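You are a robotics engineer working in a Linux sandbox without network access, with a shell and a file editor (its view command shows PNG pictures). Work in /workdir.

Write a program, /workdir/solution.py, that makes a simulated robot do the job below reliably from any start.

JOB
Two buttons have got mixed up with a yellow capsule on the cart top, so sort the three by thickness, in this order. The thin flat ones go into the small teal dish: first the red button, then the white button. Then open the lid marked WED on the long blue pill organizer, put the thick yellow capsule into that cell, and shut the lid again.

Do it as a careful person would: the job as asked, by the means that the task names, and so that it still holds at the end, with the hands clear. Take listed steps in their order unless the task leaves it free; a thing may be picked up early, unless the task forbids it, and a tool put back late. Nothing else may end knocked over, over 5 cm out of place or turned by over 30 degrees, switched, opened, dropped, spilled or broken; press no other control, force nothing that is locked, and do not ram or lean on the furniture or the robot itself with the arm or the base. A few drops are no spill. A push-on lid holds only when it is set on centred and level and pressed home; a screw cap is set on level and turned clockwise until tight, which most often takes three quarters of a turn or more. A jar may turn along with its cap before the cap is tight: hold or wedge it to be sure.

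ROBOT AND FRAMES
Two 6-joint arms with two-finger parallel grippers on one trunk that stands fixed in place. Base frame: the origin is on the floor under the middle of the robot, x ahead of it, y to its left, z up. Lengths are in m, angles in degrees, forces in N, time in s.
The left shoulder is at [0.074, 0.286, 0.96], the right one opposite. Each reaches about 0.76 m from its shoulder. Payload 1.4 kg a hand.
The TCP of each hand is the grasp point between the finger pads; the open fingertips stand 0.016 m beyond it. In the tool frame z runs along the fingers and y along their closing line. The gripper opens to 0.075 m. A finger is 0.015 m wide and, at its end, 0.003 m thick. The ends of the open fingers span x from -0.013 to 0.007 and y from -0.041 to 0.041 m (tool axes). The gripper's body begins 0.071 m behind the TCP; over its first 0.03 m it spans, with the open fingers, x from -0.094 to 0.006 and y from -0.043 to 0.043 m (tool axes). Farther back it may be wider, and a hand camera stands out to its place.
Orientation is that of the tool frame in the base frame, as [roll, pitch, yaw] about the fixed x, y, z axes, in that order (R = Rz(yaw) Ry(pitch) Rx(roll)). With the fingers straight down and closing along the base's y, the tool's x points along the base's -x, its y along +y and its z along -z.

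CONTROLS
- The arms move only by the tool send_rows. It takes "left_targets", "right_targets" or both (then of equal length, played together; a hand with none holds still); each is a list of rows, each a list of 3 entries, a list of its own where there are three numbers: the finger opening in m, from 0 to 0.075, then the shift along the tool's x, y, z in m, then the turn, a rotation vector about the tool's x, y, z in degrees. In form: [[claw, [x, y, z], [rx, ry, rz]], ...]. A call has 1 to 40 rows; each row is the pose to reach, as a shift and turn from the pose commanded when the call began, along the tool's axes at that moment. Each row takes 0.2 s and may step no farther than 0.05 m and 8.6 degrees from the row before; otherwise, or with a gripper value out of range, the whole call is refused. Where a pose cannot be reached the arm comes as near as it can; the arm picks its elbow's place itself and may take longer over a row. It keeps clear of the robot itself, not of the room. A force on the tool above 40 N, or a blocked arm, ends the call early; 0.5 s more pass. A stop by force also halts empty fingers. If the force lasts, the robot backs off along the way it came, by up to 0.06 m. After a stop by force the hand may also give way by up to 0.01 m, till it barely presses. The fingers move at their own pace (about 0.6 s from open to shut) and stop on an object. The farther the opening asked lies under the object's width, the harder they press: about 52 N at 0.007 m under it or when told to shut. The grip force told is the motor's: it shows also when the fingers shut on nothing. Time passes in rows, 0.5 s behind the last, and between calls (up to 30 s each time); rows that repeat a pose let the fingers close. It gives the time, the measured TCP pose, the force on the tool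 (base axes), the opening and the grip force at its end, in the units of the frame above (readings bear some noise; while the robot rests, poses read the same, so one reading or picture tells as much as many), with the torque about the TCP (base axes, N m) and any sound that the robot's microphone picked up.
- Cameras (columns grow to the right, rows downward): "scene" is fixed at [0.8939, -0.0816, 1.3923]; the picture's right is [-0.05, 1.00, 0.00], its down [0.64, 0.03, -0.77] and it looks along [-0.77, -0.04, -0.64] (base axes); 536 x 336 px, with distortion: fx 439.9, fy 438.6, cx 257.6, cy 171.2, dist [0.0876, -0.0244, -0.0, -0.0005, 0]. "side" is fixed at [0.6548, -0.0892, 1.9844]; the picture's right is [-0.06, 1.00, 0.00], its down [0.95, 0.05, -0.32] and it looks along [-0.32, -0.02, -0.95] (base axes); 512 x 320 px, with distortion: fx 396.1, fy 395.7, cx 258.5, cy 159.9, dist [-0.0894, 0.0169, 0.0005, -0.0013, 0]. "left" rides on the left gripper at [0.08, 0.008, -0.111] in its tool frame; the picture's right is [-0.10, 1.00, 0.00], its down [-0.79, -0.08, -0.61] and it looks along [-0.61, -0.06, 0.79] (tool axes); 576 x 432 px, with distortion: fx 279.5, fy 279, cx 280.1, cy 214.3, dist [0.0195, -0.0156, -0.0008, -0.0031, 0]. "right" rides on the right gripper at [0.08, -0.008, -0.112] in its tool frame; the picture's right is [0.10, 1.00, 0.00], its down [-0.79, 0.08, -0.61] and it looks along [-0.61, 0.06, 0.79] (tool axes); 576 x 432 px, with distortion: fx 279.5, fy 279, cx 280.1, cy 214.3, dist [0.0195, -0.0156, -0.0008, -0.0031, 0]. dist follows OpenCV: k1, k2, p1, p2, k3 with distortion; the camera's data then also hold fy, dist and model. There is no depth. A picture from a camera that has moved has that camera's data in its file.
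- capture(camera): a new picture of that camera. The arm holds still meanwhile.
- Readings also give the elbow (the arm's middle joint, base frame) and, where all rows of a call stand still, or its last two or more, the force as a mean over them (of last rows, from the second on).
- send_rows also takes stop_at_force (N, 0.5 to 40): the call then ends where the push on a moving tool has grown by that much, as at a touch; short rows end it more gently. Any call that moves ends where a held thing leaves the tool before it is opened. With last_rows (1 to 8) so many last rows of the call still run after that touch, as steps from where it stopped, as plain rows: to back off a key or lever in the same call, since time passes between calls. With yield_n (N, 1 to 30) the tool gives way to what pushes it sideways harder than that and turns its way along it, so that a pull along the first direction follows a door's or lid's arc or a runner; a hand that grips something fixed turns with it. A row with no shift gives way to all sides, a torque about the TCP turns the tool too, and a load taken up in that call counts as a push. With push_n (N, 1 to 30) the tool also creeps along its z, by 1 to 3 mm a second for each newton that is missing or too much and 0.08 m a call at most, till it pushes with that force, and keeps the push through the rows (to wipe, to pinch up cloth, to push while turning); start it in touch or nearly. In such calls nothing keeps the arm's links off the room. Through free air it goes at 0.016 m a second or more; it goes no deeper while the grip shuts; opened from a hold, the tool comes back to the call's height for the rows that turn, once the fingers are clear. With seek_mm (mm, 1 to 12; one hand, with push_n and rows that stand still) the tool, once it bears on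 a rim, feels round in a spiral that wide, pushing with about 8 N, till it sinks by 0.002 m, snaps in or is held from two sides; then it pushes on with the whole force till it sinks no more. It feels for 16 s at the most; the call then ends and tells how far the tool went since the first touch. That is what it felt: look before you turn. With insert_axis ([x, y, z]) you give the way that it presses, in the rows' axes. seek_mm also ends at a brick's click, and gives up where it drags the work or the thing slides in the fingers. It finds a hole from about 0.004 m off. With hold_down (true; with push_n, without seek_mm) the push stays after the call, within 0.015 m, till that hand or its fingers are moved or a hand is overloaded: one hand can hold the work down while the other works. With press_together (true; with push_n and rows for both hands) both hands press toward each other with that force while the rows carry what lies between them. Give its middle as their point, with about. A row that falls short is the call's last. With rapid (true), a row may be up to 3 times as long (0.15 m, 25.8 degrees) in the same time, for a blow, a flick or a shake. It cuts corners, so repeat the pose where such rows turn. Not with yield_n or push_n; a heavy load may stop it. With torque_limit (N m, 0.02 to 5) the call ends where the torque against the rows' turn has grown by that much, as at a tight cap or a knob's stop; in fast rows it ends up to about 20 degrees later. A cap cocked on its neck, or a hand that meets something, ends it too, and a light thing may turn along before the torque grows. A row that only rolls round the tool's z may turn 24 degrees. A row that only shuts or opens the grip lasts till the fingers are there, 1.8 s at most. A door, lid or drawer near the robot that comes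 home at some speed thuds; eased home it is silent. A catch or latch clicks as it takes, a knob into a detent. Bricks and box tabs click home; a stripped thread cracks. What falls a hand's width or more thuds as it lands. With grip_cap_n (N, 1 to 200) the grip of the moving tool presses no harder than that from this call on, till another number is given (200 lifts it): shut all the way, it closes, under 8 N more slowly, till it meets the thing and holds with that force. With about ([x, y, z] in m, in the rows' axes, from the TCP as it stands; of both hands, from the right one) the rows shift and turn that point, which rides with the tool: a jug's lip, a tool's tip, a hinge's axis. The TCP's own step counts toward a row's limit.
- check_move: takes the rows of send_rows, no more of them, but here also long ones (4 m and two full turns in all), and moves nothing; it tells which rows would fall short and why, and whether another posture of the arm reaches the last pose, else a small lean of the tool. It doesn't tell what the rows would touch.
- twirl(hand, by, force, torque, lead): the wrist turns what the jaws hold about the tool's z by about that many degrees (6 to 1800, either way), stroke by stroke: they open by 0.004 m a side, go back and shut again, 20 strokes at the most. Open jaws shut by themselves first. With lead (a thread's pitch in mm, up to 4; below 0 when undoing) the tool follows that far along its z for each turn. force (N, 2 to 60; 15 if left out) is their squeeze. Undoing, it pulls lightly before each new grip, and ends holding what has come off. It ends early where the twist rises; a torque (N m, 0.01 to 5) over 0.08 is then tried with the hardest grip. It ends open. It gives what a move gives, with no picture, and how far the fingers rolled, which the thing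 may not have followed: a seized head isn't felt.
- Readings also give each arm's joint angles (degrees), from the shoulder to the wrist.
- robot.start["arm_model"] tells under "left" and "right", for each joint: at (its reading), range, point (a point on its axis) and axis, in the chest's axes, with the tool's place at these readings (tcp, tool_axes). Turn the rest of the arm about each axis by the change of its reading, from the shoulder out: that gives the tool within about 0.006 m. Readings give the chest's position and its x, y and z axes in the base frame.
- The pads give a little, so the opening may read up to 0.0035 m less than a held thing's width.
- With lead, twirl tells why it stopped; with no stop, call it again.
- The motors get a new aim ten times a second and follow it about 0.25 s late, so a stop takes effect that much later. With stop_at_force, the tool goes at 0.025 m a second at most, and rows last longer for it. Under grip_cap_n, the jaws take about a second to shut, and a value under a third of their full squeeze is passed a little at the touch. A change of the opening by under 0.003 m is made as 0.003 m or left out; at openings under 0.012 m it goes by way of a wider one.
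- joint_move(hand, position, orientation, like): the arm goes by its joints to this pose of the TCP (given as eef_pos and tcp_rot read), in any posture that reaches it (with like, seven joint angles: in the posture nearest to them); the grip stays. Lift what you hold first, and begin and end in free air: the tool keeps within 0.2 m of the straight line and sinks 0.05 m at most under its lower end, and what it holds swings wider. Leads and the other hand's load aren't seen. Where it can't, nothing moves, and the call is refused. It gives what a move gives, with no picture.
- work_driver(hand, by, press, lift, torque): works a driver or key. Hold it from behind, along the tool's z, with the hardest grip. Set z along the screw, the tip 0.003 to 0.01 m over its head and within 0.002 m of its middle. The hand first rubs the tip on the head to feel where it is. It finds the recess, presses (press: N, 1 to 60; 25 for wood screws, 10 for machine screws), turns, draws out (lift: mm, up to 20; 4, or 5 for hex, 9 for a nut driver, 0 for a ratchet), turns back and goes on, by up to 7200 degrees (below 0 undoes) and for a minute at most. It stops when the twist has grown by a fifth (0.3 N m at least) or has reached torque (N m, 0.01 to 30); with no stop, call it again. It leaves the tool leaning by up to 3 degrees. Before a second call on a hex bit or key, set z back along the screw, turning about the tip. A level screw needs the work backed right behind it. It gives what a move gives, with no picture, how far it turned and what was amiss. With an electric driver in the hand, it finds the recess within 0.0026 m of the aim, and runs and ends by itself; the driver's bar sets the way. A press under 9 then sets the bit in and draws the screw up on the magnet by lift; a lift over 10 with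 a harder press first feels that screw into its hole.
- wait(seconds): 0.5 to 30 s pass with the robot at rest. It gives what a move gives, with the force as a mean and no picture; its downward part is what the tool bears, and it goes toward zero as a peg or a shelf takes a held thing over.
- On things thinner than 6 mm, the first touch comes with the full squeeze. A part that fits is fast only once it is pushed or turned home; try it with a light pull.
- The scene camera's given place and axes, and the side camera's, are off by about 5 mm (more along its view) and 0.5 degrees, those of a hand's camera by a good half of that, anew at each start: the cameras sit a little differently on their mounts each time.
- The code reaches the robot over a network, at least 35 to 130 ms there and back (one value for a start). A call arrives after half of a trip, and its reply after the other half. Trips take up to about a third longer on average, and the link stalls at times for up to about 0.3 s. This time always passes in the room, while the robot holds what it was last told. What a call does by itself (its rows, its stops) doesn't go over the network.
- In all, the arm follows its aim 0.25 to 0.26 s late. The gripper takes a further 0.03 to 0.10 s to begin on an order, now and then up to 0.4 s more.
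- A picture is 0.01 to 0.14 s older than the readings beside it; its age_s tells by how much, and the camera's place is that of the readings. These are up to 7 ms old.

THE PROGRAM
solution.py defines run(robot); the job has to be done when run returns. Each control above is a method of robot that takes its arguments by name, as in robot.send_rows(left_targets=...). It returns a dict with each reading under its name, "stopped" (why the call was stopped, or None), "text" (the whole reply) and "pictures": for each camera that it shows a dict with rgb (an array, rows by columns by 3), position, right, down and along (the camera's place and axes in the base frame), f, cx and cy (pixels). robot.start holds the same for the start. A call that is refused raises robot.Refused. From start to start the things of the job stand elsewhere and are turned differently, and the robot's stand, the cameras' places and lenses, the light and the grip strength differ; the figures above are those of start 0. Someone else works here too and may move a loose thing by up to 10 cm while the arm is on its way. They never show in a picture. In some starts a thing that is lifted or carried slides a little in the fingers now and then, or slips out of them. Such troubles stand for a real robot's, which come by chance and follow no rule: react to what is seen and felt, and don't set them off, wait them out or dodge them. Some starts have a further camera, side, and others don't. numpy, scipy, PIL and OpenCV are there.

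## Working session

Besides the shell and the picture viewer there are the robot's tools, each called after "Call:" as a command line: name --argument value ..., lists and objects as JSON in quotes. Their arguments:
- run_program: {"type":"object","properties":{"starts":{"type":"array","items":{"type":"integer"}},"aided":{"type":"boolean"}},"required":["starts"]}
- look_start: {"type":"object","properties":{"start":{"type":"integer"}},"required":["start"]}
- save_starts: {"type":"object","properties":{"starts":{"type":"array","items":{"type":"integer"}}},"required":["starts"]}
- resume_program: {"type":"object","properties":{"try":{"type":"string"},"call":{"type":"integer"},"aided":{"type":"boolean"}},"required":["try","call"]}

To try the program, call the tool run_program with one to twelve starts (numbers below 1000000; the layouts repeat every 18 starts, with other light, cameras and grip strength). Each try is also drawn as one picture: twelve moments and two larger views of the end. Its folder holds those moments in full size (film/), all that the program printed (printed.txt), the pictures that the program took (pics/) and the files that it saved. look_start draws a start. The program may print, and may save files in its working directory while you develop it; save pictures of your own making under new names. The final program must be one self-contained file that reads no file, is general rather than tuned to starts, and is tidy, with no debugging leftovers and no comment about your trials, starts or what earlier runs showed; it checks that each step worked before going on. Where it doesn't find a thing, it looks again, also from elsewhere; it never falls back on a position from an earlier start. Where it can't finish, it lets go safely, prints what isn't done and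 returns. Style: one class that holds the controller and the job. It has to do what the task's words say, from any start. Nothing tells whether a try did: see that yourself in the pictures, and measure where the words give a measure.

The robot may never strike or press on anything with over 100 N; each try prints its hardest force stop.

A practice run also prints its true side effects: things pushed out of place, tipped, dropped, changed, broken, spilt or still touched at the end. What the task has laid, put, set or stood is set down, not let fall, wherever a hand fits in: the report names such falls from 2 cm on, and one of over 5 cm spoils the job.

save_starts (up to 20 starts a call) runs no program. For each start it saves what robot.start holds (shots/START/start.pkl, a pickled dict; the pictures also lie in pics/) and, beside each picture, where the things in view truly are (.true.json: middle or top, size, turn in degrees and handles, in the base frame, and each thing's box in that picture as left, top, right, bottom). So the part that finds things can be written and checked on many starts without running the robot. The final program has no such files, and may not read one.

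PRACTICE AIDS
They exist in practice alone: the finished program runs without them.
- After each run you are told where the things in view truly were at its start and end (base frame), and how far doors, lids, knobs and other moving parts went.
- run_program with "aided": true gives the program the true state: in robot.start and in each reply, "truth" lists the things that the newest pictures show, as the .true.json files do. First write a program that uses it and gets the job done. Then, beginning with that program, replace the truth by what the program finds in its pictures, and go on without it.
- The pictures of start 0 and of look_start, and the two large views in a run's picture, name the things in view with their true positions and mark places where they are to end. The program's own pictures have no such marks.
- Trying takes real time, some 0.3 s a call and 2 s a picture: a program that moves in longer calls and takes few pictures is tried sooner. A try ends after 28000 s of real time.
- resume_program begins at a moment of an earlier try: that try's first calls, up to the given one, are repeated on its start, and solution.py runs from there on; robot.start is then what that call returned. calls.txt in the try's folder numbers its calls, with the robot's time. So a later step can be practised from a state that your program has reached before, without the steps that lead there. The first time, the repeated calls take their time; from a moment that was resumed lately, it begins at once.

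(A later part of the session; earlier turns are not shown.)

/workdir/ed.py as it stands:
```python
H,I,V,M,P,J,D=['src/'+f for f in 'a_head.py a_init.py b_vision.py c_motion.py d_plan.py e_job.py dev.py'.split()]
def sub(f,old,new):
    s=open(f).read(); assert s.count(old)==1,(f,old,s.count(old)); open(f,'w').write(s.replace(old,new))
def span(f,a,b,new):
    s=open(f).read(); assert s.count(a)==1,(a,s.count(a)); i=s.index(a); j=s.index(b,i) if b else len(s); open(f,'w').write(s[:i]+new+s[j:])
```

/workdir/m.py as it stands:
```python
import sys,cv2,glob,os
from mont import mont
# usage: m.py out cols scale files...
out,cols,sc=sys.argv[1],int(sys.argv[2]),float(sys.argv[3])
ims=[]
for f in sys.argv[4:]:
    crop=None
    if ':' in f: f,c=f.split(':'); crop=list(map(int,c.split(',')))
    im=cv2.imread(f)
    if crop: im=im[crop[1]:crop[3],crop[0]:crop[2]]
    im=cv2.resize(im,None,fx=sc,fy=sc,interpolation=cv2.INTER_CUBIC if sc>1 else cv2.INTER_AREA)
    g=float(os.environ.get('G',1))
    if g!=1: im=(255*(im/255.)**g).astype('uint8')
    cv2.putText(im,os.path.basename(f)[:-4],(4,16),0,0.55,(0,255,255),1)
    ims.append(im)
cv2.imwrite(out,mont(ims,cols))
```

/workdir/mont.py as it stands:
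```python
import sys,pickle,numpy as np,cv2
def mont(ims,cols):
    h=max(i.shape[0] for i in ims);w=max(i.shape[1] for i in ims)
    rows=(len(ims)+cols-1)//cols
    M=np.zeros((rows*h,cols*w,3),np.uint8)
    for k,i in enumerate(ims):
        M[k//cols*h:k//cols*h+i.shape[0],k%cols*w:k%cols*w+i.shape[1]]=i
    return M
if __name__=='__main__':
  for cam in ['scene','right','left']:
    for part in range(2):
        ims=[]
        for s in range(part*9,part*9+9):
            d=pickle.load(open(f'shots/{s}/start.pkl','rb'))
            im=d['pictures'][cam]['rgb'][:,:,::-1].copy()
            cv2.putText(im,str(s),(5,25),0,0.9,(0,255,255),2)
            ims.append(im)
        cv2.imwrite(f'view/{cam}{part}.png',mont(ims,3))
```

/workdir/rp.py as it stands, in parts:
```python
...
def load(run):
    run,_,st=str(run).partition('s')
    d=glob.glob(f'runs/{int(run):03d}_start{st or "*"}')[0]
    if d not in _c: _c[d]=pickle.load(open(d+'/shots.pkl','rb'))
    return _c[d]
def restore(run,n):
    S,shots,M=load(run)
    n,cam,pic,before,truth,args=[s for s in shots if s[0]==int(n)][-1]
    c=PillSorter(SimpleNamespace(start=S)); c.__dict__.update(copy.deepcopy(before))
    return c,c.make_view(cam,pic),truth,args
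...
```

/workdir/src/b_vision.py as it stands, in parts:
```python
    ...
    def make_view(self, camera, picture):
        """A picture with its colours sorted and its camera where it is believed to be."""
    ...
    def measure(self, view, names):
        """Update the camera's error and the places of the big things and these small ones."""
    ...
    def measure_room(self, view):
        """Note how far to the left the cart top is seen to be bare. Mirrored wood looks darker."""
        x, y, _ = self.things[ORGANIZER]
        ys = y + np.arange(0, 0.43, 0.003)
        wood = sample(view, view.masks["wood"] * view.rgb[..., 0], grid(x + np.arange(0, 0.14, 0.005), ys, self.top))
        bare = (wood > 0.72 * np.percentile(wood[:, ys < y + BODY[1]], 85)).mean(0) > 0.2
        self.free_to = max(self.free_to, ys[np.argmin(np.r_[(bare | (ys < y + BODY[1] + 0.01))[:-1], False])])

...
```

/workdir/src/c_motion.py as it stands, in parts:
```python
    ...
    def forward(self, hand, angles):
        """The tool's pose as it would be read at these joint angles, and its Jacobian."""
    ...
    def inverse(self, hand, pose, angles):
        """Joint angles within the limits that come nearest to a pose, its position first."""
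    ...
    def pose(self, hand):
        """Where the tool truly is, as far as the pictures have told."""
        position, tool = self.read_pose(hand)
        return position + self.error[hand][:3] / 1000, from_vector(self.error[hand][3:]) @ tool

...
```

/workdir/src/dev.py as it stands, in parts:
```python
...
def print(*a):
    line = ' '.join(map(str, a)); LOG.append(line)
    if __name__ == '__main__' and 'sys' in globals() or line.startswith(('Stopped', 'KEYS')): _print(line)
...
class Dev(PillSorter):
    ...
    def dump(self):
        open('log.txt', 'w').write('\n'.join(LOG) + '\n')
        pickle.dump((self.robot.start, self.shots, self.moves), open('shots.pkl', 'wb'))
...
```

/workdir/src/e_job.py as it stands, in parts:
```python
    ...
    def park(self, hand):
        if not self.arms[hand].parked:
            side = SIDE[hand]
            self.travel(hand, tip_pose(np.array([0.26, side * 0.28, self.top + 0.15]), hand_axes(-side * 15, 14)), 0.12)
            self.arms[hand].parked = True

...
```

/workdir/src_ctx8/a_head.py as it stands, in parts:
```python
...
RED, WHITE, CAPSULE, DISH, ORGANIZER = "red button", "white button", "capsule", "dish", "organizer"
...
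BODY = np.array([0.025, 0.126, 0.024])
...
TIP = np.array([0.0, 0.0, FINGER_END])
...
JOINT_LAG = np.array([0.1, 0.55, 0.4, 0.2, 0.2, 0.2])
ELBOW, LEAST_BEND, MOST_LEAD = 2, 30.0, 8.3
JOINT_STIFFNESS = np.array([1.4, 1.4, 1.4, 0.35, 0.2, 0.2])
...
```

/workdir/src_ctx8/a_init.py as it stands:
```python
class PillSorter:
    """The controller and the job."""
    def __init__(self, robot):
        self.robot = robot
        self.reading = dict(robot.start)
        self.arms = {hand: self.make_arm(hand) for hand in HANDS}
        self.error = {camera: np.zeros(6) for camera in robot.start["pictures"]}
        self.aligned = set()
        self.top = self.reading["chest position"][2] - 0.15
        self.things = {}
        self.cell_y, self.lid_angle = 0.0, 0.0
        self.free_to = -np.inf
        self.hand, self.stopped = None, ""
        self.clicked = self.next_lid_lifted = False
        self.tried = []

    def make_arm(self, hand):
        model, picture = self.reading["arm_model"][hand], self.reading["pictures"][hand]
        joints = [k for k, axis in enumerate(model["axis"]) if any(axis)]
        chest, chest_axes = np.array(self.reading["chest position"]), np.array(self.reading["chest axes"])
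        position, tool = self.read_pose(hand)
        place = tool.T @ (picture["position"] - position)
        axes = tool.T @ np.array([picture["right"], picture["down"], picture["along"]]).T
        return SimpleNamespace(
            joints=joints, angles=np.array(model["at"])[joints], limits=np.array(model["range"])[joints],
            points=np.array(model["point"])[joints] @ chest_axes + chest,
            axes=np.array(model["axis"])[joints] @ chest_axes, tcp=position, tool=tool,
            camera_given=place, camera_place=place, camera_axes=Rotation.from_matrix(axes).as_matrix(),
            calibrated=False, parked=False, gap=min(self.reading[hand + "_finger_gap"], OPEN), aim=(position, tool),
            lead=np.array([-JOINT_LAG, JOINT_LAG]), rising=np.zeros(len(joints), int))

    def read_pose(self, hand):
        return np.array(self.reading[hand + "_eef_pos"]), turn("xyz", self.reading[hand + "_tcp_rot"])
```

```bash
cd /workdir && cat > /tmp/park.py <<'E'
import sys,os
os.chdir('/workdir'); sys.path.insert(0,'.')
from rp import *
from builtins import print
for st,n,mv in (('44s32',186,207),('44s23',None,184)):
    S,shots,M=load(st)
    c,v,truth,args=restore(st,shots[-1][0]); c.measure(v,*args)
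    m=[m for m in M if m[0]==mv][-1]
    p,R,_=c.forward('left',m[3]); c.reading['left_eef_pos']=p; c.reading['left_tcp_rot']=Rotation.from_matrix(R).as_euler('xyz',degrees=True); c.reading['left_joint angles']=m[4]
    c.arms['left'].aim=c.forward('left',m[2])[:2]; c.arms['left'].gap=0.0; c.lid_angle=0
    print('free_to',c.free_to,'org',c.things[ORGANIZER])
    def send(hand,aims,**k):
        q=m[2]
        for i,a in enumerate(aims):
            q=c.inverse(hand,a,q); print(i+1,(a[0]+a[1]@TIP)*1000,q)
        return True
    c.send=send
    c.park('left')
E
python3 /tmp/park.py
```

```text
free_to 0.27174356348771384 org [ 0.5 -0.  -1.2]
1 [462.  -68.8 885.5] [ 44.2  59.2  34.3  68.2 104.2  42.4]
2 [462.  -68.8 892.6] [ 44.2  60.1  30.9  70.7 104.2  42.4]
3 [461.6 -68.4 899.5] [ 44.2  61.   27.4  73.2 104.2  42.4]
4 [461.8 -68.6 903.8] [ 44.2  62.4  23.7  75.5 104.2  42.4]
5 [461.6 -68.4 908. ] [ 44.2  63.8  20.   77.8 104.2  42.4]
6 [461.1 -67.9 911.9] [ 44.2  65.1  16.3  80.  104.2  42.4]
7 [460.1 -67.  915.6] [ 44.2  65.3  15.   81.1 104.2  42.4]
8 [458.8 -65.7 919. ] [ 44.2  63.1  18.7  79.6 104.2  42.4]
9 [458.2 -66.5 919.4] [ 44.2  61.5  21.8  77.6 103.7  40.5]
10 [457.3 -67.  919.6] [ 44.3  59.9  24.9  75.7 103.1  38.6]
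11 [454.7 -67.5 918.8] [ 44.4  60.   24.9  75.7 102.   35.3]
12 [452.4 -68.1 917.8] [ 44.4  60.1  24.9  75.7 101.1  32.4]
13 [447.8 -71.4 916.7] [ 44.9  60.2  24.9  75.7 100.2  29.9]
14 [446.2 -71.8 915.6] [44.9 60.3 24.9 75.7 99.4 27.8]
15 [444.6 -72.3 914.3] [45.  60.4 24.9 75.7 98.7 25.8]
16 [446.4 -69.4 912.9] [44.5 60.5 24.9 75.7 98.  24.1]
17 [446.  -68.9 911.3] [44.4 60.7 24.9 75.7 97.3 22.5]
18 [447.2 -66.9 909.7] [44.  60.9 24.9 75.7 96.6 21. ]
19 [448.5 -64.6 907.9] [43.6 61.1 24.9 75.7 95.9 19.7]
20 [452.1 -60.  906.2] [42.9 61.3 24.9 75.7 95.2 18.3]
21 [456.  -55.  904.2] [42.  61.5 24.9 75.7 94.6 17.3]
22 [464.4 -46.6 902.4] [41.  61.7 24.9 75.7 96.  21. ]
23 [471.8 -37.9 900.8] [39.7 61.9 24.9 75.7 96.  21.9]
24 [481.8 -27.8 921.4] [37.8 59.6 24.9 75.7 94.7 20.5]
25 [492.4 -13.8 925.8] [35.8 59.1 24.9 75.7 94.2 19.4]
26 [505.    4.4 931.3] [33.3 58.5 24.9 75.7 93.5 17.8]
27 [517.8  24.6 937.2] [30.7 57.8 24.9 75.7 92.9 16.8]
28 [531.5  49.2 944. ] [27.5 57.  24.9 75.7 92.  14.8]
29 [544.8  75.8 951.1] [24.2 56.2 24.9 75.7 91.4 13.9]
30 [557.3 106.1 958.9] [20.4 55.4 24.9 75.7 90.1 11.4]
31 [568.4 138.1 966.8] [16.6 54.5 24.9 75.7 89.4 10.6]
32 [573.3 155.1 970.9] [14.5 54.  24.9 75.7 88.6  9.3]
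33 [577.6 172.3 975.1] [12.5 53.6 24.9 75.7 87.9  8.1]
34 [581.4 189.8 979.1] [10.4 53.1 24.9 75.7 87.4  7.5]
35 [584.6 207.4 983.2] [ 8.4 52.7 24.9 75.7 86.9  7. ]
36 [584.6 207.4 983.2] [ 8.4 52.7 24.9 75.7 86.9  7. ]
37 [584.6 207.4 983.2] [ 8.4 52.7 24.9 75.7 86.9  7. ]
38 [584.6 207.4 983.2] [ 8.4 52.7 24.9 75.7 86.9  7. ]
39 [584.6 207.4 983.2] [ 8.4 52.7 24.9 75.7 86.9  7. ]
40 [584.6 207.4 983.2] [ 8.4 52.7 24.9 75.7 86.9  7. ]
free_to 0.5230111468785917 org [ 0.5  0.1 -1.9]
1 [471.1  58.  900.4] [30.7 38.5 67.3 56.6 96.8 27.6]
2 [470.8  58.2 909.9] [30.7 38.3 65.4 58.7 96.8 27.6]
3 [470.7  58.2 919.3] [30.7 38.4 63.1 60.8 96.8 27.6]
4 [470.4  58.4 928.8] [30.7 38.4 60.9 63.  96.8 27.6]
5 [465.7  63.9 926.4] [30.4 36.9 63.9 61.9 96.7 26.4]
6 [461.5  68.5 926.2] [30.2 35.4 66.3 61.  96.6 26. ]
7 [457.4  73.1 926.1] [29.9 34.1 68.5 60.3 96.4 25.4]
8 [453.2  77.7 926. ] [29.7 32.7 70.7 59.6 96.3 24.9]
9 [449.2  82.3 925.9] [29.4 31.3 72.8 58.9 96.2 24.4]
10 [445.   86.9 925.7] [29.2 30.  74.9 58.3 96.  23.9]
11 [436.7  96.  925.5] [28.6 27.4 78.8 57.2 95.7 22.8]
12 [428.5 105.2 925.3] [28.  24.9 82.4 56.1 95.4 21.8]
13 [420.2 114.4 925. ] [27.4 22.5 85.9 55.3 95.1 20.6]
14 [412.  123.5 924.8] [26.7 20.1 89.2 54.5 94.8 19.5]
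15 [403.7 132.7 924.6] [26.  17.8 92.3 53.8 94.5 18.3]
16 [395.5 141.8 924.4] [25.3 15.5 95.4 53.2 94.1 17. ]
17 [387.3 151.  924.1] [24.5 13.3 98.3 52.7 93.8 15.7]
18 [379.  160.1 923.9] [ 23.7  11.  101.   52.2  93.4  14.4]
19 [370.8 169.3 923.7] [ 22.8   8.8 103.7  51.9  93.   13. ]
20 [362.6 178.4 924.4] [ 21.8   6.5 106.1  51.9  92.6  11.6]
21 [354.4 187.6 925. ] [ 20.8   4.3 108.4  51.9  92.2  10. ]
22 [344.9 197.2 927.5] [ 19.7   2.  110.3  52.7  91.7   8.5]
23 [336.7 206.3 930.1] [ 18.5  -0.3 112.   53.4  91.3   6.8]
24 [328.4 215.4 932.7] [ 17.2  -2.6 113.6  54.2  90.8   5. ]
25 [320.2 224.5 935.3] [ 15.9  -4.9 115.1  55.   90.3   3.2]
26 [312.  233.7 937.9] [ 14.4  -7.1 116.5  56.   89.7   1.2]
27 [303.7 242.8 940.6] [ 12.8  -9.3 117.7  57.   89.2  -0.8]
28 [295.5 251.9 943.2] [ 11.1 -11.5 118.9  58.2  88.6  -3. ]
29 [287.3 261.  945.8] [  9.2 -13.6 119.9  59.4  88.   -5.3]
30 [279.1 270.  948.4] [  7.2 -15.7 120.8  60.7  87.3  -7.8]
31 [270.9 279.1 951.1] [  5.  -17.7 121.6  62.1  86.6 -10.5]
32 [270.9 279.1 951.1] [  5.  -17.7 121.6  62.1  86.6 -10.5]
33 [270.9 279.1 951.1] [  5.  -17.7 121.6  62.1  86.6 -10.5]
34 [270.9 279.1 951.1] [  5.  -17.7 121.6  62.1  86.6 -10.5]
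35 [270.9 279.1 951.1] [  5.  -17.7 121.6  62.1  86.6 -10.5]
36 [270.9 279.1 951.1] [  5.  -17.7 121.6  62.1  86.6 -10.5]
```

```bash
cd /workdir && ls runs/044_start32/film; cat runs/044_start32/printed.txt | head
```

```text
00_0s.png
01_34s.png
02_54s.png
03_84s.png
04_110s.png
05_141s.png
06_166s.png
07_213s.png
08_267s.png
09_334s.png
10_396s.png
11_489s.png
KEYS calls 210 cpu 50
```

```bash
cd /workdir && ls runs/044_start23/film; python3 m.py view/a.png 2 1.0 runs/044_start23/film/11*.png runs/044_start23/pics/000_scene.png 2>&1 | tail -1; ls runs/044_start23/pics | head -5; grep -l "was blocked" runs/0[34]*/log.txt | while read f; do echo $f $(grep -A3 "was blocked" $f | grep -E "NOT OK|bear" | cut -c1-110); done | tail -20
```

```text
00_0s.png
01_30s.png
02_48s.png
03_73s.png
04_101s.png
05_127s.png
06_151s.png
07_184s.png
08_239s.png
09_301s.png
10_355s.png
11_429s.png
000_left.json
000_left.png
000_right.json
000_right.png
000_scene.json
runs/044_start20/log.txt #209 bear left [ 4.3 -0.2 -36. ] F [1.9, -1.3, -0.2] tip [-13.1 -34.7 32.7] org [([0.479, 0.06, 0.812], -92 #210 bear left [ 0.4 -0. -3. ] F [2.1, -1.8, 4.9] tip [-13.3 -34.2 31.9] org [([0.479, 0.06, 0.812], -92.0,
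runs/044_start23/log.txt #187 t=428.8 left tip to [260. 280. 150.] miss [ 25.5 -32.1 0.7] 2.8deg F [-0.1, -0.1, -0.3] NOT OK
runs/044_start32/log.txt #210 t=489.0 left tip to [260. 280. 150.] miss [325.8 -75.8 27.3] 14.5deg F [-4.7, 0.3, -0.8] NOT OK
runs/044_start34/log.txt #196 bear left [ 3.7 -0. -31. ] F [2.8, -3.1, 1.6] tip [-12.3 -36. 31.6] org [([0.524, 0.075, 0.812], -91 #197 bear left [ 0.4 -0. -3. ] F [4.9, -3.3, 5.0] tip [-12.9 -35.8 30.8] org [([0.524, 0.075, 0.812], -91.0,
```

View /workdir/view/a.png

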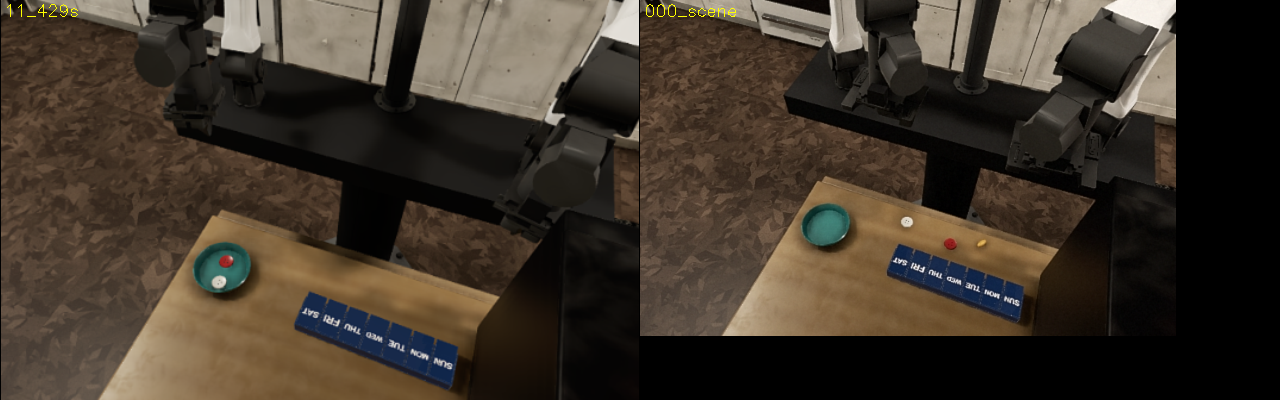

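```bash
cd /workdir; cat > /tmp/ft.py <<'E'
import sys,os,glob
os.chdir('/workdir'); sys.path.insert(0,'.')
from rp import *
from builtins import print
for d in sorted(glob.glob('runs/04[04]_start*')):
    S,shots,M=pickle.load(open(d+'/shots.pkl','rb'))
    o=[t for t in S['truth'] if t['name'].endswith('organizer')][0]
    seq=[];last=None
    for s in shots:
        f=round(s[3]['free_to'],3)
        if f!=last: seq.append((s[0],f)); last=f
    print(d[5:],o['centre'][:2],seq[1:])
print([t['name'] for t in S['truth']])
E
python3 /tmp/ft.py
```

```text
  File "/tmp/ft.py", line 6, in <module>
    S,shots,M=pickle.load(open(d+'/shots.pkl','rb'))
                          ~~~~^^^^^^^^^^^^^^^^^^^^^
FileNotFoundError: [Errno 2] No such file or directory: 'runs/040_start19/shots.pkl'
```

```bash
cd /workdir; cp -r src src_ctx9; sed -i "s/04\[04\]_start/044_start/" /tmp/ft.py; python3 /tmp/ft.py
```

```text
044_start20 [0.47, 0.059] [(3, np.float64(0.244)), (26, np.float64(0.273)), (41, np.float64(0.276)), (114, np.float64(0.497))]
044_start21 [0.5, 0.02] [(5, np.float64(0.238)), (13, np.float64(0.269)), (102, np.float64(0.422)), (123, np.float64(0.425))]
044_start22 [0.47, 0.117] [(3, np.float64(0.298)), (11, np.float64(0.3)), (13, np.float64(0.333)), (18, np.float64(0.336))]
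044_start23 [0.47, 0.1] [(3, np.float64(0.229)), (8, np.float64(0.233)), (22, np.float64(0.265)), (54, np.float64(0.268)), (94, np.float64(0.523))]
044_start24 [0.47, 0.197] [(3, np.float64(0.343)), (86, np.float64(0.631))]
044_start25 [0.498, 0.07] [(3, np.float64(0.29)), (21, np.float64(0.333)), (78, np.float64(0.465)), (99, np.float64(0.501))]
044_start26 [0.47, 0.113] [(3, np.float64(0.288)), (45, np.float64(0.293)), (49, np.float64(0.326)), (91, np.float64(0.501))]
044_start29 [0.447, 0.07] [(3, np.float64(0.288)), (21, np.float64(0.309)), (43, np.float64(0.321))]
044_start31 [0.502, 0.12] [(3, np.float64(0.339)), (13, np.float64(0.38)), (20, np.float64(0.386))]
044_start32 [0.47, -0.023] [(3, np.float64(0.115)), (6, np.float64(0.236)), (13, np.float64(0.269)), (23, np.float64(0.272))]
044_start34 [0.52, 0.075] [(3, np.float64(0.212)), (6, np.float64(0.242)), (23, np.float64(0.275)), (96, np.float64(0.505))]
044_start35 [0.449, 0.02] [(3, np.float64(0.237)), (8, np.float64(0.241)), (11, np.float64(0.244)), (13, np.float64(0.25)), (41, np.float64(0.271)), (48, np.float64(0.274))]
['coat button', 'pill dish', 'coat button', 'morning pill organizer wednesday lid', 'fish oil capsule', 'morning pill organizer wednesday cell', 'microwave power dial', 'morning pill organizer saturday lid', 'morning pill organizer monday lid', 'morning pill organizer friday lid', 'morning pill organizer sunday lid', 'microwave timer', 'morning pill organizer tuesday lid', 'morning pill organizer thursday lid', 'morning pill organizer', 'cart leaf bracket']
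```

```bash
cd /workdir && cat > /tmp/ft.py <<'E'
import sys,os,glob
os.chdir('/workdir'); sys.path.insert(0,'.')
from rp import *
from builtins import print
from multiprocessing import Pool
def one(d):
    S,shots,M=pickle.load(open(d+'/shots.pkl','rb'))
    o=[t for t in S['truth'] if t['name'].endswith('organizer')][0]
    mt=[t['centre'] for t in S['truth'] if 'microwave timer' in t['name']]
    out={}
    for i,s in enumerate(shots[:-1]):
        nb=shots[i+1][3]
        c=PillSorter(SimpleNamespace(start=S)); c.__dict__.update(copy.deepcopy(nb)); c.reading=s[3]['reading']
        if ORGANIZER not in c.things: continue
        v=c.make_view(s[1],s[2]); c.free_to=-1; c.measure_room(v)
        out.setdefault(s[1],[]).append(int(c.free_to*100))
    return f"{d[5:]} {o['centre'][:2]} {mt} " + ' '.join(f'{k}:{sorted(v)[::-1][:7]}' for k,v in out.items())
with Pool(4) as p:
    for l in p.map(one,sorted(glob.glob('runs/044_start*'))): print(l)
E
python3 /tmp/ft.py; nproc
```

```text
044_start20 [0.47, 0.059] [[0.383, 0.32, 0.93]] scene:[24] right:[27, 27, 27, 24, 24, 24, 24] left:[49, 49, 45, 24, 24, 24, 24]
044_start21 [0.5, 0.02] [[0.383, 0.32, 0.93]] right:[26, 26, 26, 26, 24, 23, 23] left:[42, 42, 42, 27, 24, 24, 24]
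044_start22 [0.47, 0.117] [[0.383, 0.37, 0.93]] scene:[29] right:[33, 33, 30, 30, 29, 29, 29] left:[30, 29, 29, 29, 29, 29, 29]
044_start23 [0.47, 0.1] [[0.383, 0.32, 0.93]] scene:[22, 22] right:[26, 26, 26, 24, 23, 23, 23] left:[52, 52, 50, 23, 23, 23, 23]
044_start24 [0.47, 0.197] [[0.383, 0.42, 0.93]] scene:[34] right:[33, 33, 33, 33, 33, 33, 33] left:[63, 63, 63, 51, 36, 34, 34]
044_start25 [0.498, 0.07] [[0.383, 0.37, 0.93]] scene:[29] right:[33, 32, 29, 29, 28, 28, 28] left:[50, 50, 46, 39, 39, 30, 30]
044_start26 [0.47, 0.113] [[0.383, 0.37, 0.93]] scene:[28] right:[32, 31, 29, 29, 28, 28, 28] left:[50, 48, 40, 34, 29, 29, 28]
044_start29 [0.447, 0.07] [] scene:[28, 28, 28] right:[32, 30, 30, 28, 28, 28, 27] left:[29, 29, 29, 29, 29, 29, 29]
044_start31 [0.502, 0.12] [] scene:[33] right:[38, 38, 34, 33, 33, 33, 33] left:[36, 34, 34, 34, 33, 33, 33]
044_start32 [0.47, -0.023] [[0.383, 0.32, 0.93]] scene:[11, 11] right:[27, 27, 26, 23, 23, 22, 22] left:[24, 24, 24, 24, 24, 24, 23]
044_start34 [0.52, 0.075] [[0.433, 0.32, 0.93]] scene:[21] right:[27, 24, 24, 24, 24, 24, 23] left:[50, 50, 50, 43, 40, 34, 24]
044_start35 [0.449, 0.02] [[0.383, 0.32, 0.93]] scene:[23] right:[27, 27, 24, 24, 24, 24, 24] left:[25, 24, 24, 24, 24, 23, 23]
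2
```

```bash
cd /workdir && cat > /tmp/ft.py <<'E'
import sys,os,glob
os.chdir('/workdir'); sys.path.insert(0,'.')
from rp import *
from builtins import print
from multiprocessing import Pool
def one(d):
    S,shots,M=pickle.load(open(d+'/shots.pkl','rb'))
    log=open(d+'/log.txt').read().split('\n')
    seen={int(l.split()[0][1:]) for l in log if ' look ' in l and ' org' in l}
    mt=[t['centre'] for t in S['truth'] if 'microwave timer' in t['name']]
    out=[]
    for i,s in enumerate(shots[:-1]):
        if s[0] not in seen: continue
        nb=shots[i+1][3]
        c=PillSorter(SimpleNamespace(start=S)); c.__dict__.update(copy.deepcopy(nb)); c.reading=s[3]['reading']
        if ORGANIZER not in c.things: continue
        v=c.make_view(s[1],s[2]); c.free_to=-1; c.measure_room(v)
        out.append((s[1][0],c.free_to,v.position[2]-c.top))
    return d[5:],mt,c.things[ORGANIZER],out
with Pool(2) as p:
    R=p.map(one,sorted(glob.glob('runs/044_start*')))
pickle.dump(R,open('/tmp/ft.pkl','wb'))
for d,mt,o,out in R:
    print(d[4:],round(mt[0][1]-0.08,2) if mt else '?',int(o[1]*100),' '.join(f'{k}{int(v*100)}' for k,v,h in out))
E
python3 /tmp/ft.py
```

```text
start20 0.24 7 s24 r24 r24 r24 r20 r20 r27 r20 r20 r24 r27 r27 r24 r20 l24 l24 l24 l24 l24 l24 l20 l20 l20 l24 l23 l49 l49 l45 l24 l24 l24 l24 l24 l24 l24 l24 l24
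start21 0.24 2 r23 r15 r23 r26 r15 r26 r15 r19 r24 r26 r26 r23 r15 r18 l24 l24 l24 l24 l24 l24 l16 l16 l24 l24 l42 l42 l42 l24 l24 l24 l16 l27 l24 l24 l24 l24
start22 0.29 12 s29 r29 r29 r30 r33 r33 r30 r26 r27 r29 r29 r29 r29 r26 r26 l29 l29 l29 l29 l29 l28 l26 l26 l26 l29 l30 l29 l29 l29 l29 l29 l29 l29
start23 0.24 9 s22 r22 r23 r22 r22 r26 r26 r22 r22 r23 r24 r23 r23 r26 r23 r23 s22 r23 r22 l23 l23 l23 l23 l23 l23 l52 l52 l50 l23 l22 l23 l23 l23 l23 l23 l23 l23
start24 0.34 19 s34 r33 r33 r33 r33 r33 r33 r33 r33 r33 r33 r33 r33 r33 r33 l34 l34 l34 l33 l34 l63 l63 l63 l34 l33 l36 l51 l33 l34 l33 l34 l34
start25 0.29 7 s29 r28 r28 r28 r20 r33 r32 r20 r23 r29 r29 r28 r28 r28 r20 l30 l29 l29 l26 l28 l46 l50 l50 l29 l22 l21 l39 l39 l29 l29 l29 l30
start26 0.29 11 s28 r28 r28 r28 r28 r28 r26 r29 r32 r31 r29 r25 l28 l28 l29 l28 l27 l50 l48 l40 l28 l26 l28 l34 l29 l28 l28 l28 l28
start29 ? 7 s28 r27 r28 r28 r20 r20 r30 r20 s28 r20 s28 r20 r22 r28 r32 r20 r30 r27 r26 l28 l29 l29 l22 l29 l20 l20 l20 l29 l29 l29 l29 l29 l29 l28 l29 l29
start31 ? 11 s33 r33 r33 r33 r38 r38 r34 r25 r27 r33 r25 r29 r33 r32 r29 r33 r25 r26 r33 r33 r30 r33 r25 r33 r25 r25 r25 r25 r26 l33 l33 l34 l25 l32 l25 l25 l25 l34 l36 l25 l25 l25 l33 l33 l33 l34
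start32 0.24 -2 s11 r22 r22 r23 r26 r27 r27 r11 r18 r23 r21 r18 r20 r11 s11 r11 r11 l23 l24 l23 l23 l11 l24 l11 l12 l11 l23 l22 l11 l11 l11 l24 l23 l11 l11 l24 l23 l23 l24 l24
start34 0.24 7 s21 r24 r23 r24 r24 r27 r24 r21 r21 r22 r21 r24 r21 r21 r21 r21 r21 l24 l24 l24 l24 l21 l24 l50 l50 l50 l24 l21 l43 l40 l34 l24 l24 l24 l24
start35 0.24 2 s23 r15 r24 r24 r24 r15 r24 r24 r27 r27 r24 r15 l23 l23 l23 l24 l21 l24 l23 l15 l23 l15 l25 l15 l15 l24 l23 l23 l24
```

```bash
cd /workdir && python3 - <<'E'
import pickle,numpy as np
R=pickle.load(open('/tmp/ft.pkl','rb'))
for d,mt,o,out in R:
    v=[x[1] for x in out]
    print(d[4:],round(mt[0][1]-0.08,2) if mt else '?',' '.join(str(int(100*np.percentile(v[:k+1],75))) for k in range(0,len(v),2)))
E
```

```text
start20 0.24 24 24 24 24 24 24 24 24 24 24 24 24 24 24 24 24 24 24 24
start21 0.24 23 23 23 25 24 26 26 25 24 24 24 24 24 25 24 24 24 24
start22 0.29 29 29 30 31 30 30 30 29 29 29 29 29 29 29 29 29 29
start23 0.24 22 23 22 24 23 23 23 24 23 23 23 23 23 23 23 23 23 23 23
start24 0.34 34 34 33 33 33 33 33 33 33 33 34 34 34 34 34 34
start25 0.29 29 28 28 30 29 29 29 29 29 29 29 29 29 29 30 29
start26 0.29 28 28 28 28 28 29 29 29 29 29 29 29 29 29 29
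start29 ? 28 28 28 28 28 28 28 28 28 28 28 28 28 28 29 29 29 29
start31 ? 33 33 33 36 34 34 33 33 33 33 33 33 33 33 33 33 33 33 33 33 33 33 33
start32 0.24 11 22 23 27 26 25 23 23 23 23 23 23 23 23 23 23 23 23 23 23
start34 0.24 21 24 24 24 24 24 24 24 24 24 24 24 24 24 24 24 24 24
start35 0.24 23 23 24 24 24 24 24 24 24 24 24 24 24 24 24
```

```bash
cd /workdir && cat > /tmp/e1.py <<'E'
from ed import *
sub(I,"        self.free_to = -np.inf\n","        self.bare_ends, self.free_to = [], -np.inf\n")
sub(V,'''        """Note how far to the left the cart top is seen to be bare. Mirrored wood looks darker."""''',
'''        """Note how far to the left the cart top is seen to be bare. Mirrored wood mostly looks
        darker, and a view may end too soon, so neither the least nor the most is believed."""''')
sub(V,'''        self.free_to = max(self.free_to, ys[np.argmin(np.r_[(bare | (ys < y + BODY[1] + 0.01))[:-1], False])])''',
'''        self.bare_ends.append(ys[np.argmin(np.r_[(bare | (ys < y + BODY[1] + 0.01))[:-1], False])])
        self.free_to = np.percentile(self.bare_ends, 75)''')
sub(H,"ELBOW, LEAST_BEND, MOST_LEAD = 2, 30.0, 8.3","ELBOW, NEARLY_STRAIGHT, LEAST_BEND, MOST_LEAD = 2, 19.0, 30.0, 8.3")
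sub(I,'''        position, tool = self.read_pose(hand)
        place =''','''        limits = np.array(model["range"], float)[joints]
        limits[ELBOW, 0] = NEARLY_STRAIGHT
        position, tool = self.read_pose(hand)
        place =''')
sub(I,'limits=np.array(model["range"])[joints],','limits=limits,')
open(H,'a').write('\n')
E
PYTHONPATH=. python3 /tmp/e1.py; sed -i "s/c.lid_angle=0$/c.lid_angle=0; c.arms['left'].limits[2,0]=19; c.free_to=0.235/; s/c,v,truth,args=restore(st,shots\[-1\]\[0\]); c.measure(v,\*args)/c,v,truth,args=restore(st,shots[-1][0]); c.measure(v,*args)/" /tmp/park.py; python3 /tmp/park.py | awk 'NR%2==1'; grep -n -E "==|look|AT" runs/044_start31/log.txt | sed -n 8,50p | cut -c1-170
```

```text
free_to 0.235 org [ 0.5 -0.  -1.2]
2 [462.  -68.8 892.6] [ 44.2  60.1  30.9  70.7 104.2  42.4]
4 [461.7 -68.5 910.1] [ 44.2  61.8  23.5  75.8 104.2  42.4]
6 [460.6 -68.2 933.8] [ 44.3  58.9  24.   76.1 104.2  42.3]
8 [454.9 -64.2 934.1] [ 44.4  55.3  30.7  73.5 104.1  42.2]
10 [448.  -59.1 933.6] [ 44.5  51.7  37.4  71.  104.1  42.2]
12 [439.9 -53.1 933.4] [ 44.6  47.9  44.3  68.3 104.   42.2]
14 [430.4 -46.1 933.2] [ 44.8  43.9  51.3  65.5 103.9  42.1]
16 [419.3 -37.8 932.9] [ 44.9  39.8  58.3  63.  103.7  41.9]
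18 [406.9 -28.2 932.4] [ 45.1  35.7  65.1  60.6 103.6  41.8]
20 [392.8 -21.2 932.3] [ 45.7  32.1  70.8  58.8 103.4  41.6]
22 [378.2  -9.4 932. ] [ 45.9  27.9  77.2  57.  103.2  41.3]
24 [361.3   4.6 931.7] [ 46.1  23.1  84.1  55.2 102.9  41. ]
26 [345.5  18.7 931.3] [ 46.2  18.7  90.1  53.9 102.6  40.6]
28 [330.5  32.8 931. ] [ 46.3  14.5  95.6  52.9 102.2  40.1]
30 [318.4  48.5 930.7] [ 45.8  10.6 100.5  52.2 101.8  39.4]
32 [305.8  62.4 930.4] [ 45.5   6.8 104.9  51.8 101.3  38.6]
34 [289.5  83.3 929.8] [ 44.7   1.4 110.7  51.4 100.5  37. ]
36 [272.4 111.2 929.4] [ 42.7  -5.3 117.2  51.4  99.2  33.9]
38 [257.2 141.9 931.2] [ 39.3 -11.3 121.8  53.6  97.6  29.6]
40 [250.2 169.6 936.8] [ 34.4 -16.5 124.4  55.7  95.5  23.7]
42 [247.5 197.2 942.7] [ 27.9 -20.5 125.8  57.8  93.   16.4]
44 [247.7 217.9 947.1] [ 22.1 -22.5 126.1  59.4  90.7  10.1]
46 [253.1 230.2 955.4] [ 18.  -23.4 124.9  60.4  89.2   5.5]
48 [254.5 244.3 958.3] [ 13.6 -24.  124.5  61.4  87.6   0.8]
50 [256.2 258.4 961.3] [  9.2 -24.1 123.9  62.4  85.9  -4. ]
52 [257.  265.4 962.9] [  6.9 -24.1 123.6  62.9  85.1  -6.4]
54 [257.  265.4 962.9] [  6.9 -24.1 123.6  62.9  85.1  -6.4]
56 [257.  265.4 962.9] [  6.9 -24.1 123.6  62.9  85.1  -6.4]
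1 [471.1  58.  900.4] [30.7 38.5 67.3 56.6 96.8 27.6]
3 [470.7  58.2 919.3] [30.7 38.4 63.1 60.8 96.8 27.6]
5 [463.7  62.2 926.5] [30.7 36.6 64.3 61.7 96.8 26.8]
7 [451.1  68.5 926. ] [30.9 33.1 70.1 59.7 96.8 26.6]
9 [430.6  74.6 925.6] [31.6 28.2 77.6 57.3 96.7 26.3]
11 [412.7  83.9 925.2] [31.8 23.8 84.1 55.5 96.6 26. ]
13 [394.9  93.2 924.8] [32.  19.6 90.  54.  96.5 25.6]
15 [378.4 102.5 924.4] [32.1 15.7 95.2 53.  96.4 25.2]
17 [362.  111.8 924.1] [ 32.2  11.8 100.1  52.2  96.2  24.8]
19 [347.4 121.1 923.7] [ 32.1   8.3 104.3  51.7  96.1  24.3]
21 [322.1 141.7 923.1] [ 31.3   1.8 111.5  51.3  95.6  22.9]
23 [299.2 160.6 922.4] [ 30.3  -4.  117.3  51.8  95.   20.9]
25 [282.9 179.  923. ] [ 28.5  -8.9 121.4  52.6  94.2  18. ]
27 [267.4 206.2 928.8] [ 24.1 -14.6 124.6  55.3  92.6  12.2]
29 [263.7 224.5 934.2] [ 20.  -16.9 125.   57.3  91.3   7.2]
31 [266.1 242.1 942.1] [ 15.2 -18.1 124.   59.   89.8   1.5]
33 [268.9 260.5 947.8] [ 10.1 -18.2 122.8  60.6  88.2  -4.5]
35 [272.9 278.9 948.2] [  5.  -16.1 121.1  62.1  86.6 -10.5]
37 [272.9 278.9 948.2] [  5.  -16.1 121.1  62.1  86.6 -10.5]
39 [272.9 278.9 948.2] [  5.  -16.1 121.1  62.1  86.6 -10.5]
11:#3 look right err [-4.8  0.4  1.3 -0.9 -0.4  2.7] A org[ 0.6 -3.3]
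15:#6 look right err [-5.2  0.6  1.  -0.8 -0.8  2.9] A org[ 1.  -3.4]
16:== sort_button red button #6
17:== pick_up red button #6
20:#8 look right err [-4.4  1.7  0.8 -0.1 -0.9  3.2] A org[ 1. -4.] dis[-0.6 -0.5] red[0.2 0.2] cap[-0.4  0.1]
27:#11 look right err [-2.9 -0.1 -0.3  0.1 -1.3  3. ] A org[ 0.6 -3.7] dis[-0.7 -0.2] red[0.1 0.5] cap[-0.5  0.1]
29:#13 look right err [-2.2 -0.1 -1.3  0.3 -1.3  3.1] A org[ 0.3 -3.8] red[0.1 0.7]
36:#20 look right err [-3.  -0.3 -0.   0.2 -1.1  3. ] A org[ 0.9 -3.2] dis[-0.8 -1. ]
38:== put_in_dish red button #20
39:   #21 AT coat button [0.425, -0.028, 0.843] -51.0
42:   #22 AT coat button [0.482, -0.11, 0.843] -51.0
44:#23 look right err [-3.  -0.6  1.3 -0.  -1.4  3.2] A org[ 0.9 -3.4] dis[-0.7 -0.4]
52:#30 look right err [-3.4  0.1  1.1 -0.4 -1.8  2.8] A org[ 0.2 -3.1] dis[-0.2 -0. ] red[-0.1 -0.3]
53:== sort_button white button #30
54:== pick_up white button #30
57:#32 look right err [-3.7  0.6  0.7  0.2 -1.2  3. ] A org[ 0.5 -3.2] dis[-0.6  0. ] red[-0.1 -1. ] whi[ 0.3 -1.6] cap[-0.4 -0.2]
64:#35 look right err [-3.7  0.2  1.3 -0.3 -1.9  3. ] A org[ 0.5 -3.1] dis[-0.6 -0.3] red[-0.4 -0.5]
65:== pick_up white button #35
68:#37 look right err [-4.4  0.8  1.  -0.3 -2.1  3. ] A org[ 0.6 -3.4] dis[-0.4 -0.1] red[-0.  -0.4]
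71:#39 look right err [-3.9  1.1  0.5  0.2 -1.2  3. ] A org[ 0.3 -3.1] dis[-0.4 -0.2] red[ 0.4 -1.3] whi[ 0.5 -1.8] cap[-0.4 -0.2]
78:#42 look right err [-3.   0.4  1.6 -0.5 -2.   2.9] A org[ 0.2 -3.3] dis[-0.3  0.1] red[-0.3 -0.3]
79:== pick_up white button #42
82:#44 look right err [-4.   0.7  1.  -0.2 -1.9  3.1] A org[ 0.5 -3.2] dis[-0.3 -0.3] red[-0.2 -0.4]
85:#46 look right err [-4.1  1.1  0.5  0.2 -1.1  3.1] A org[ 0.4 -3.1] dis[-0.4 -0.2] red[ 0.2 -1.1] whi[ 0.6 -1.9] cap[-0.4 -0.1]
92:#49 look right err [-5.   1.1  1.6 -0.1 -1.6  3.2] A org[ 0.5 -3.2] dis[-0.2 -0.2] red[ 0.6 -1. ]
93:== pick_up white button #49
96:#51 look right err [-4.   0.2  1.5 -0.4 -2.   2.9] A org[ 0.3 -3. ] dis[-0.1 -0.2] red[ 0.2 -0.5]
99:#53 look right err [-3.8  1.   0.6  0.2 -1.1  3.1] A org[ 0.3 -3.1] dis[-0.3 -0.1] red[ 0.3 -1.2] cap[-0.3 -0.2]
102:#55 look right err [-3.7  0.3  1.4 -0.5 -1.1  2.9] A org[ 0.1 -2.4]
105:#57 look right err [-4.5  0.7  1.7 -0.7 -0.9  3.3] A org[ 1.  -2.8]
108:#59 look right err [-3.4  1.4  2.7  0.1 -1.2  3.2] A org[ 0.2 -3.4] dis[-0.4 -0.7] red[ 0.2 -0.9] whi[-0.1  0.4] cap[-0.   0.1]
114:   #61 AT coat button [0.437, -0.051, 0.802] -176.0
116:#62 look right err [-4.1  0.4  2.5  0.1 -1.2  2.8]  org[ 0.4 -3.4] red[ 0.4 -1.3]
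117:== pick_up white button #62
120:#64 look right err [-4.4  1.6  2.1 -0.1 -1.5  2.8] A org[-0.1 -5.2] dis[1. 1.] red[1.2 0.8] whi[1.  2.4] cap[-0.4  1.5]
127:#67 look right err [-5.3  2.6  1.4  0.3 -0.7  3.1] A org[ 0.7 -3.8] red[ 0.2 -1.9] whi[ 0.3 -0.2]
129:#69 look right err [-5.2  1.7  2.5  0.4 -0.2  2.9] A org[ 0.7 -3.3] whi[ 0.2 -0.3]
138:#78 look right err [-5.3  1.9  2.   0.6  0.1  3.1] A org[ 0.7 -3.3] whi[ 155.2 -113. ]
140:== put_in_dish white button #78
142:   #79 AT coat button [0.508, -0.112, 0.838] -128.0
144:#80 look right err [-5.1 -0.8  4.5 -1.2 -0.4  3.5] A org[ 1.  -1.8] dis[-0.3 -2.3] red[-0.4 -2.7]
147:   #83 AT coat button [0.514, -0.109, 0.808] -132.0
153:#87 look right err [-5.9 -0.3  3.8  0.4 -2.2  3.5] A org[ 1.5 -0.3] dis[-1.9 -2.5] red[-2.  -2.5] whi[-0.7 -2.2]
```

```bash
cd /workdir && python3 rp.py 44s31:35,42,49,53
```

```text
44s31 35 right err [-3.7  0.2  1.3 -0.3 -1.9  3. ] A org[ 0.5 -3.1] dis[-0.6 -0.3] red[-0.4 -0.5]
44s31 42 right err [-3.   0.4  1.6 -0.5 -2.   2.9] A org[ 0.2 -3.3] dis[-0.3  0.1] red[-0.3 -0.3]
44s31 49 right err [-5.   1.1  1.6 -0.1 -1.6  3.2] A org[ 0.5 -3.2] dis[-0.2 -0.2] red[ 0.6 -1. ]
44s31 53 right err [-3.8  1.   0.6  0.2 -1.1  3.1] A org[ 0.3 -3.1] dis[-0.3 -0.1] red[ 0.3 -1.2] cap[-0.3 -0.2]
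```

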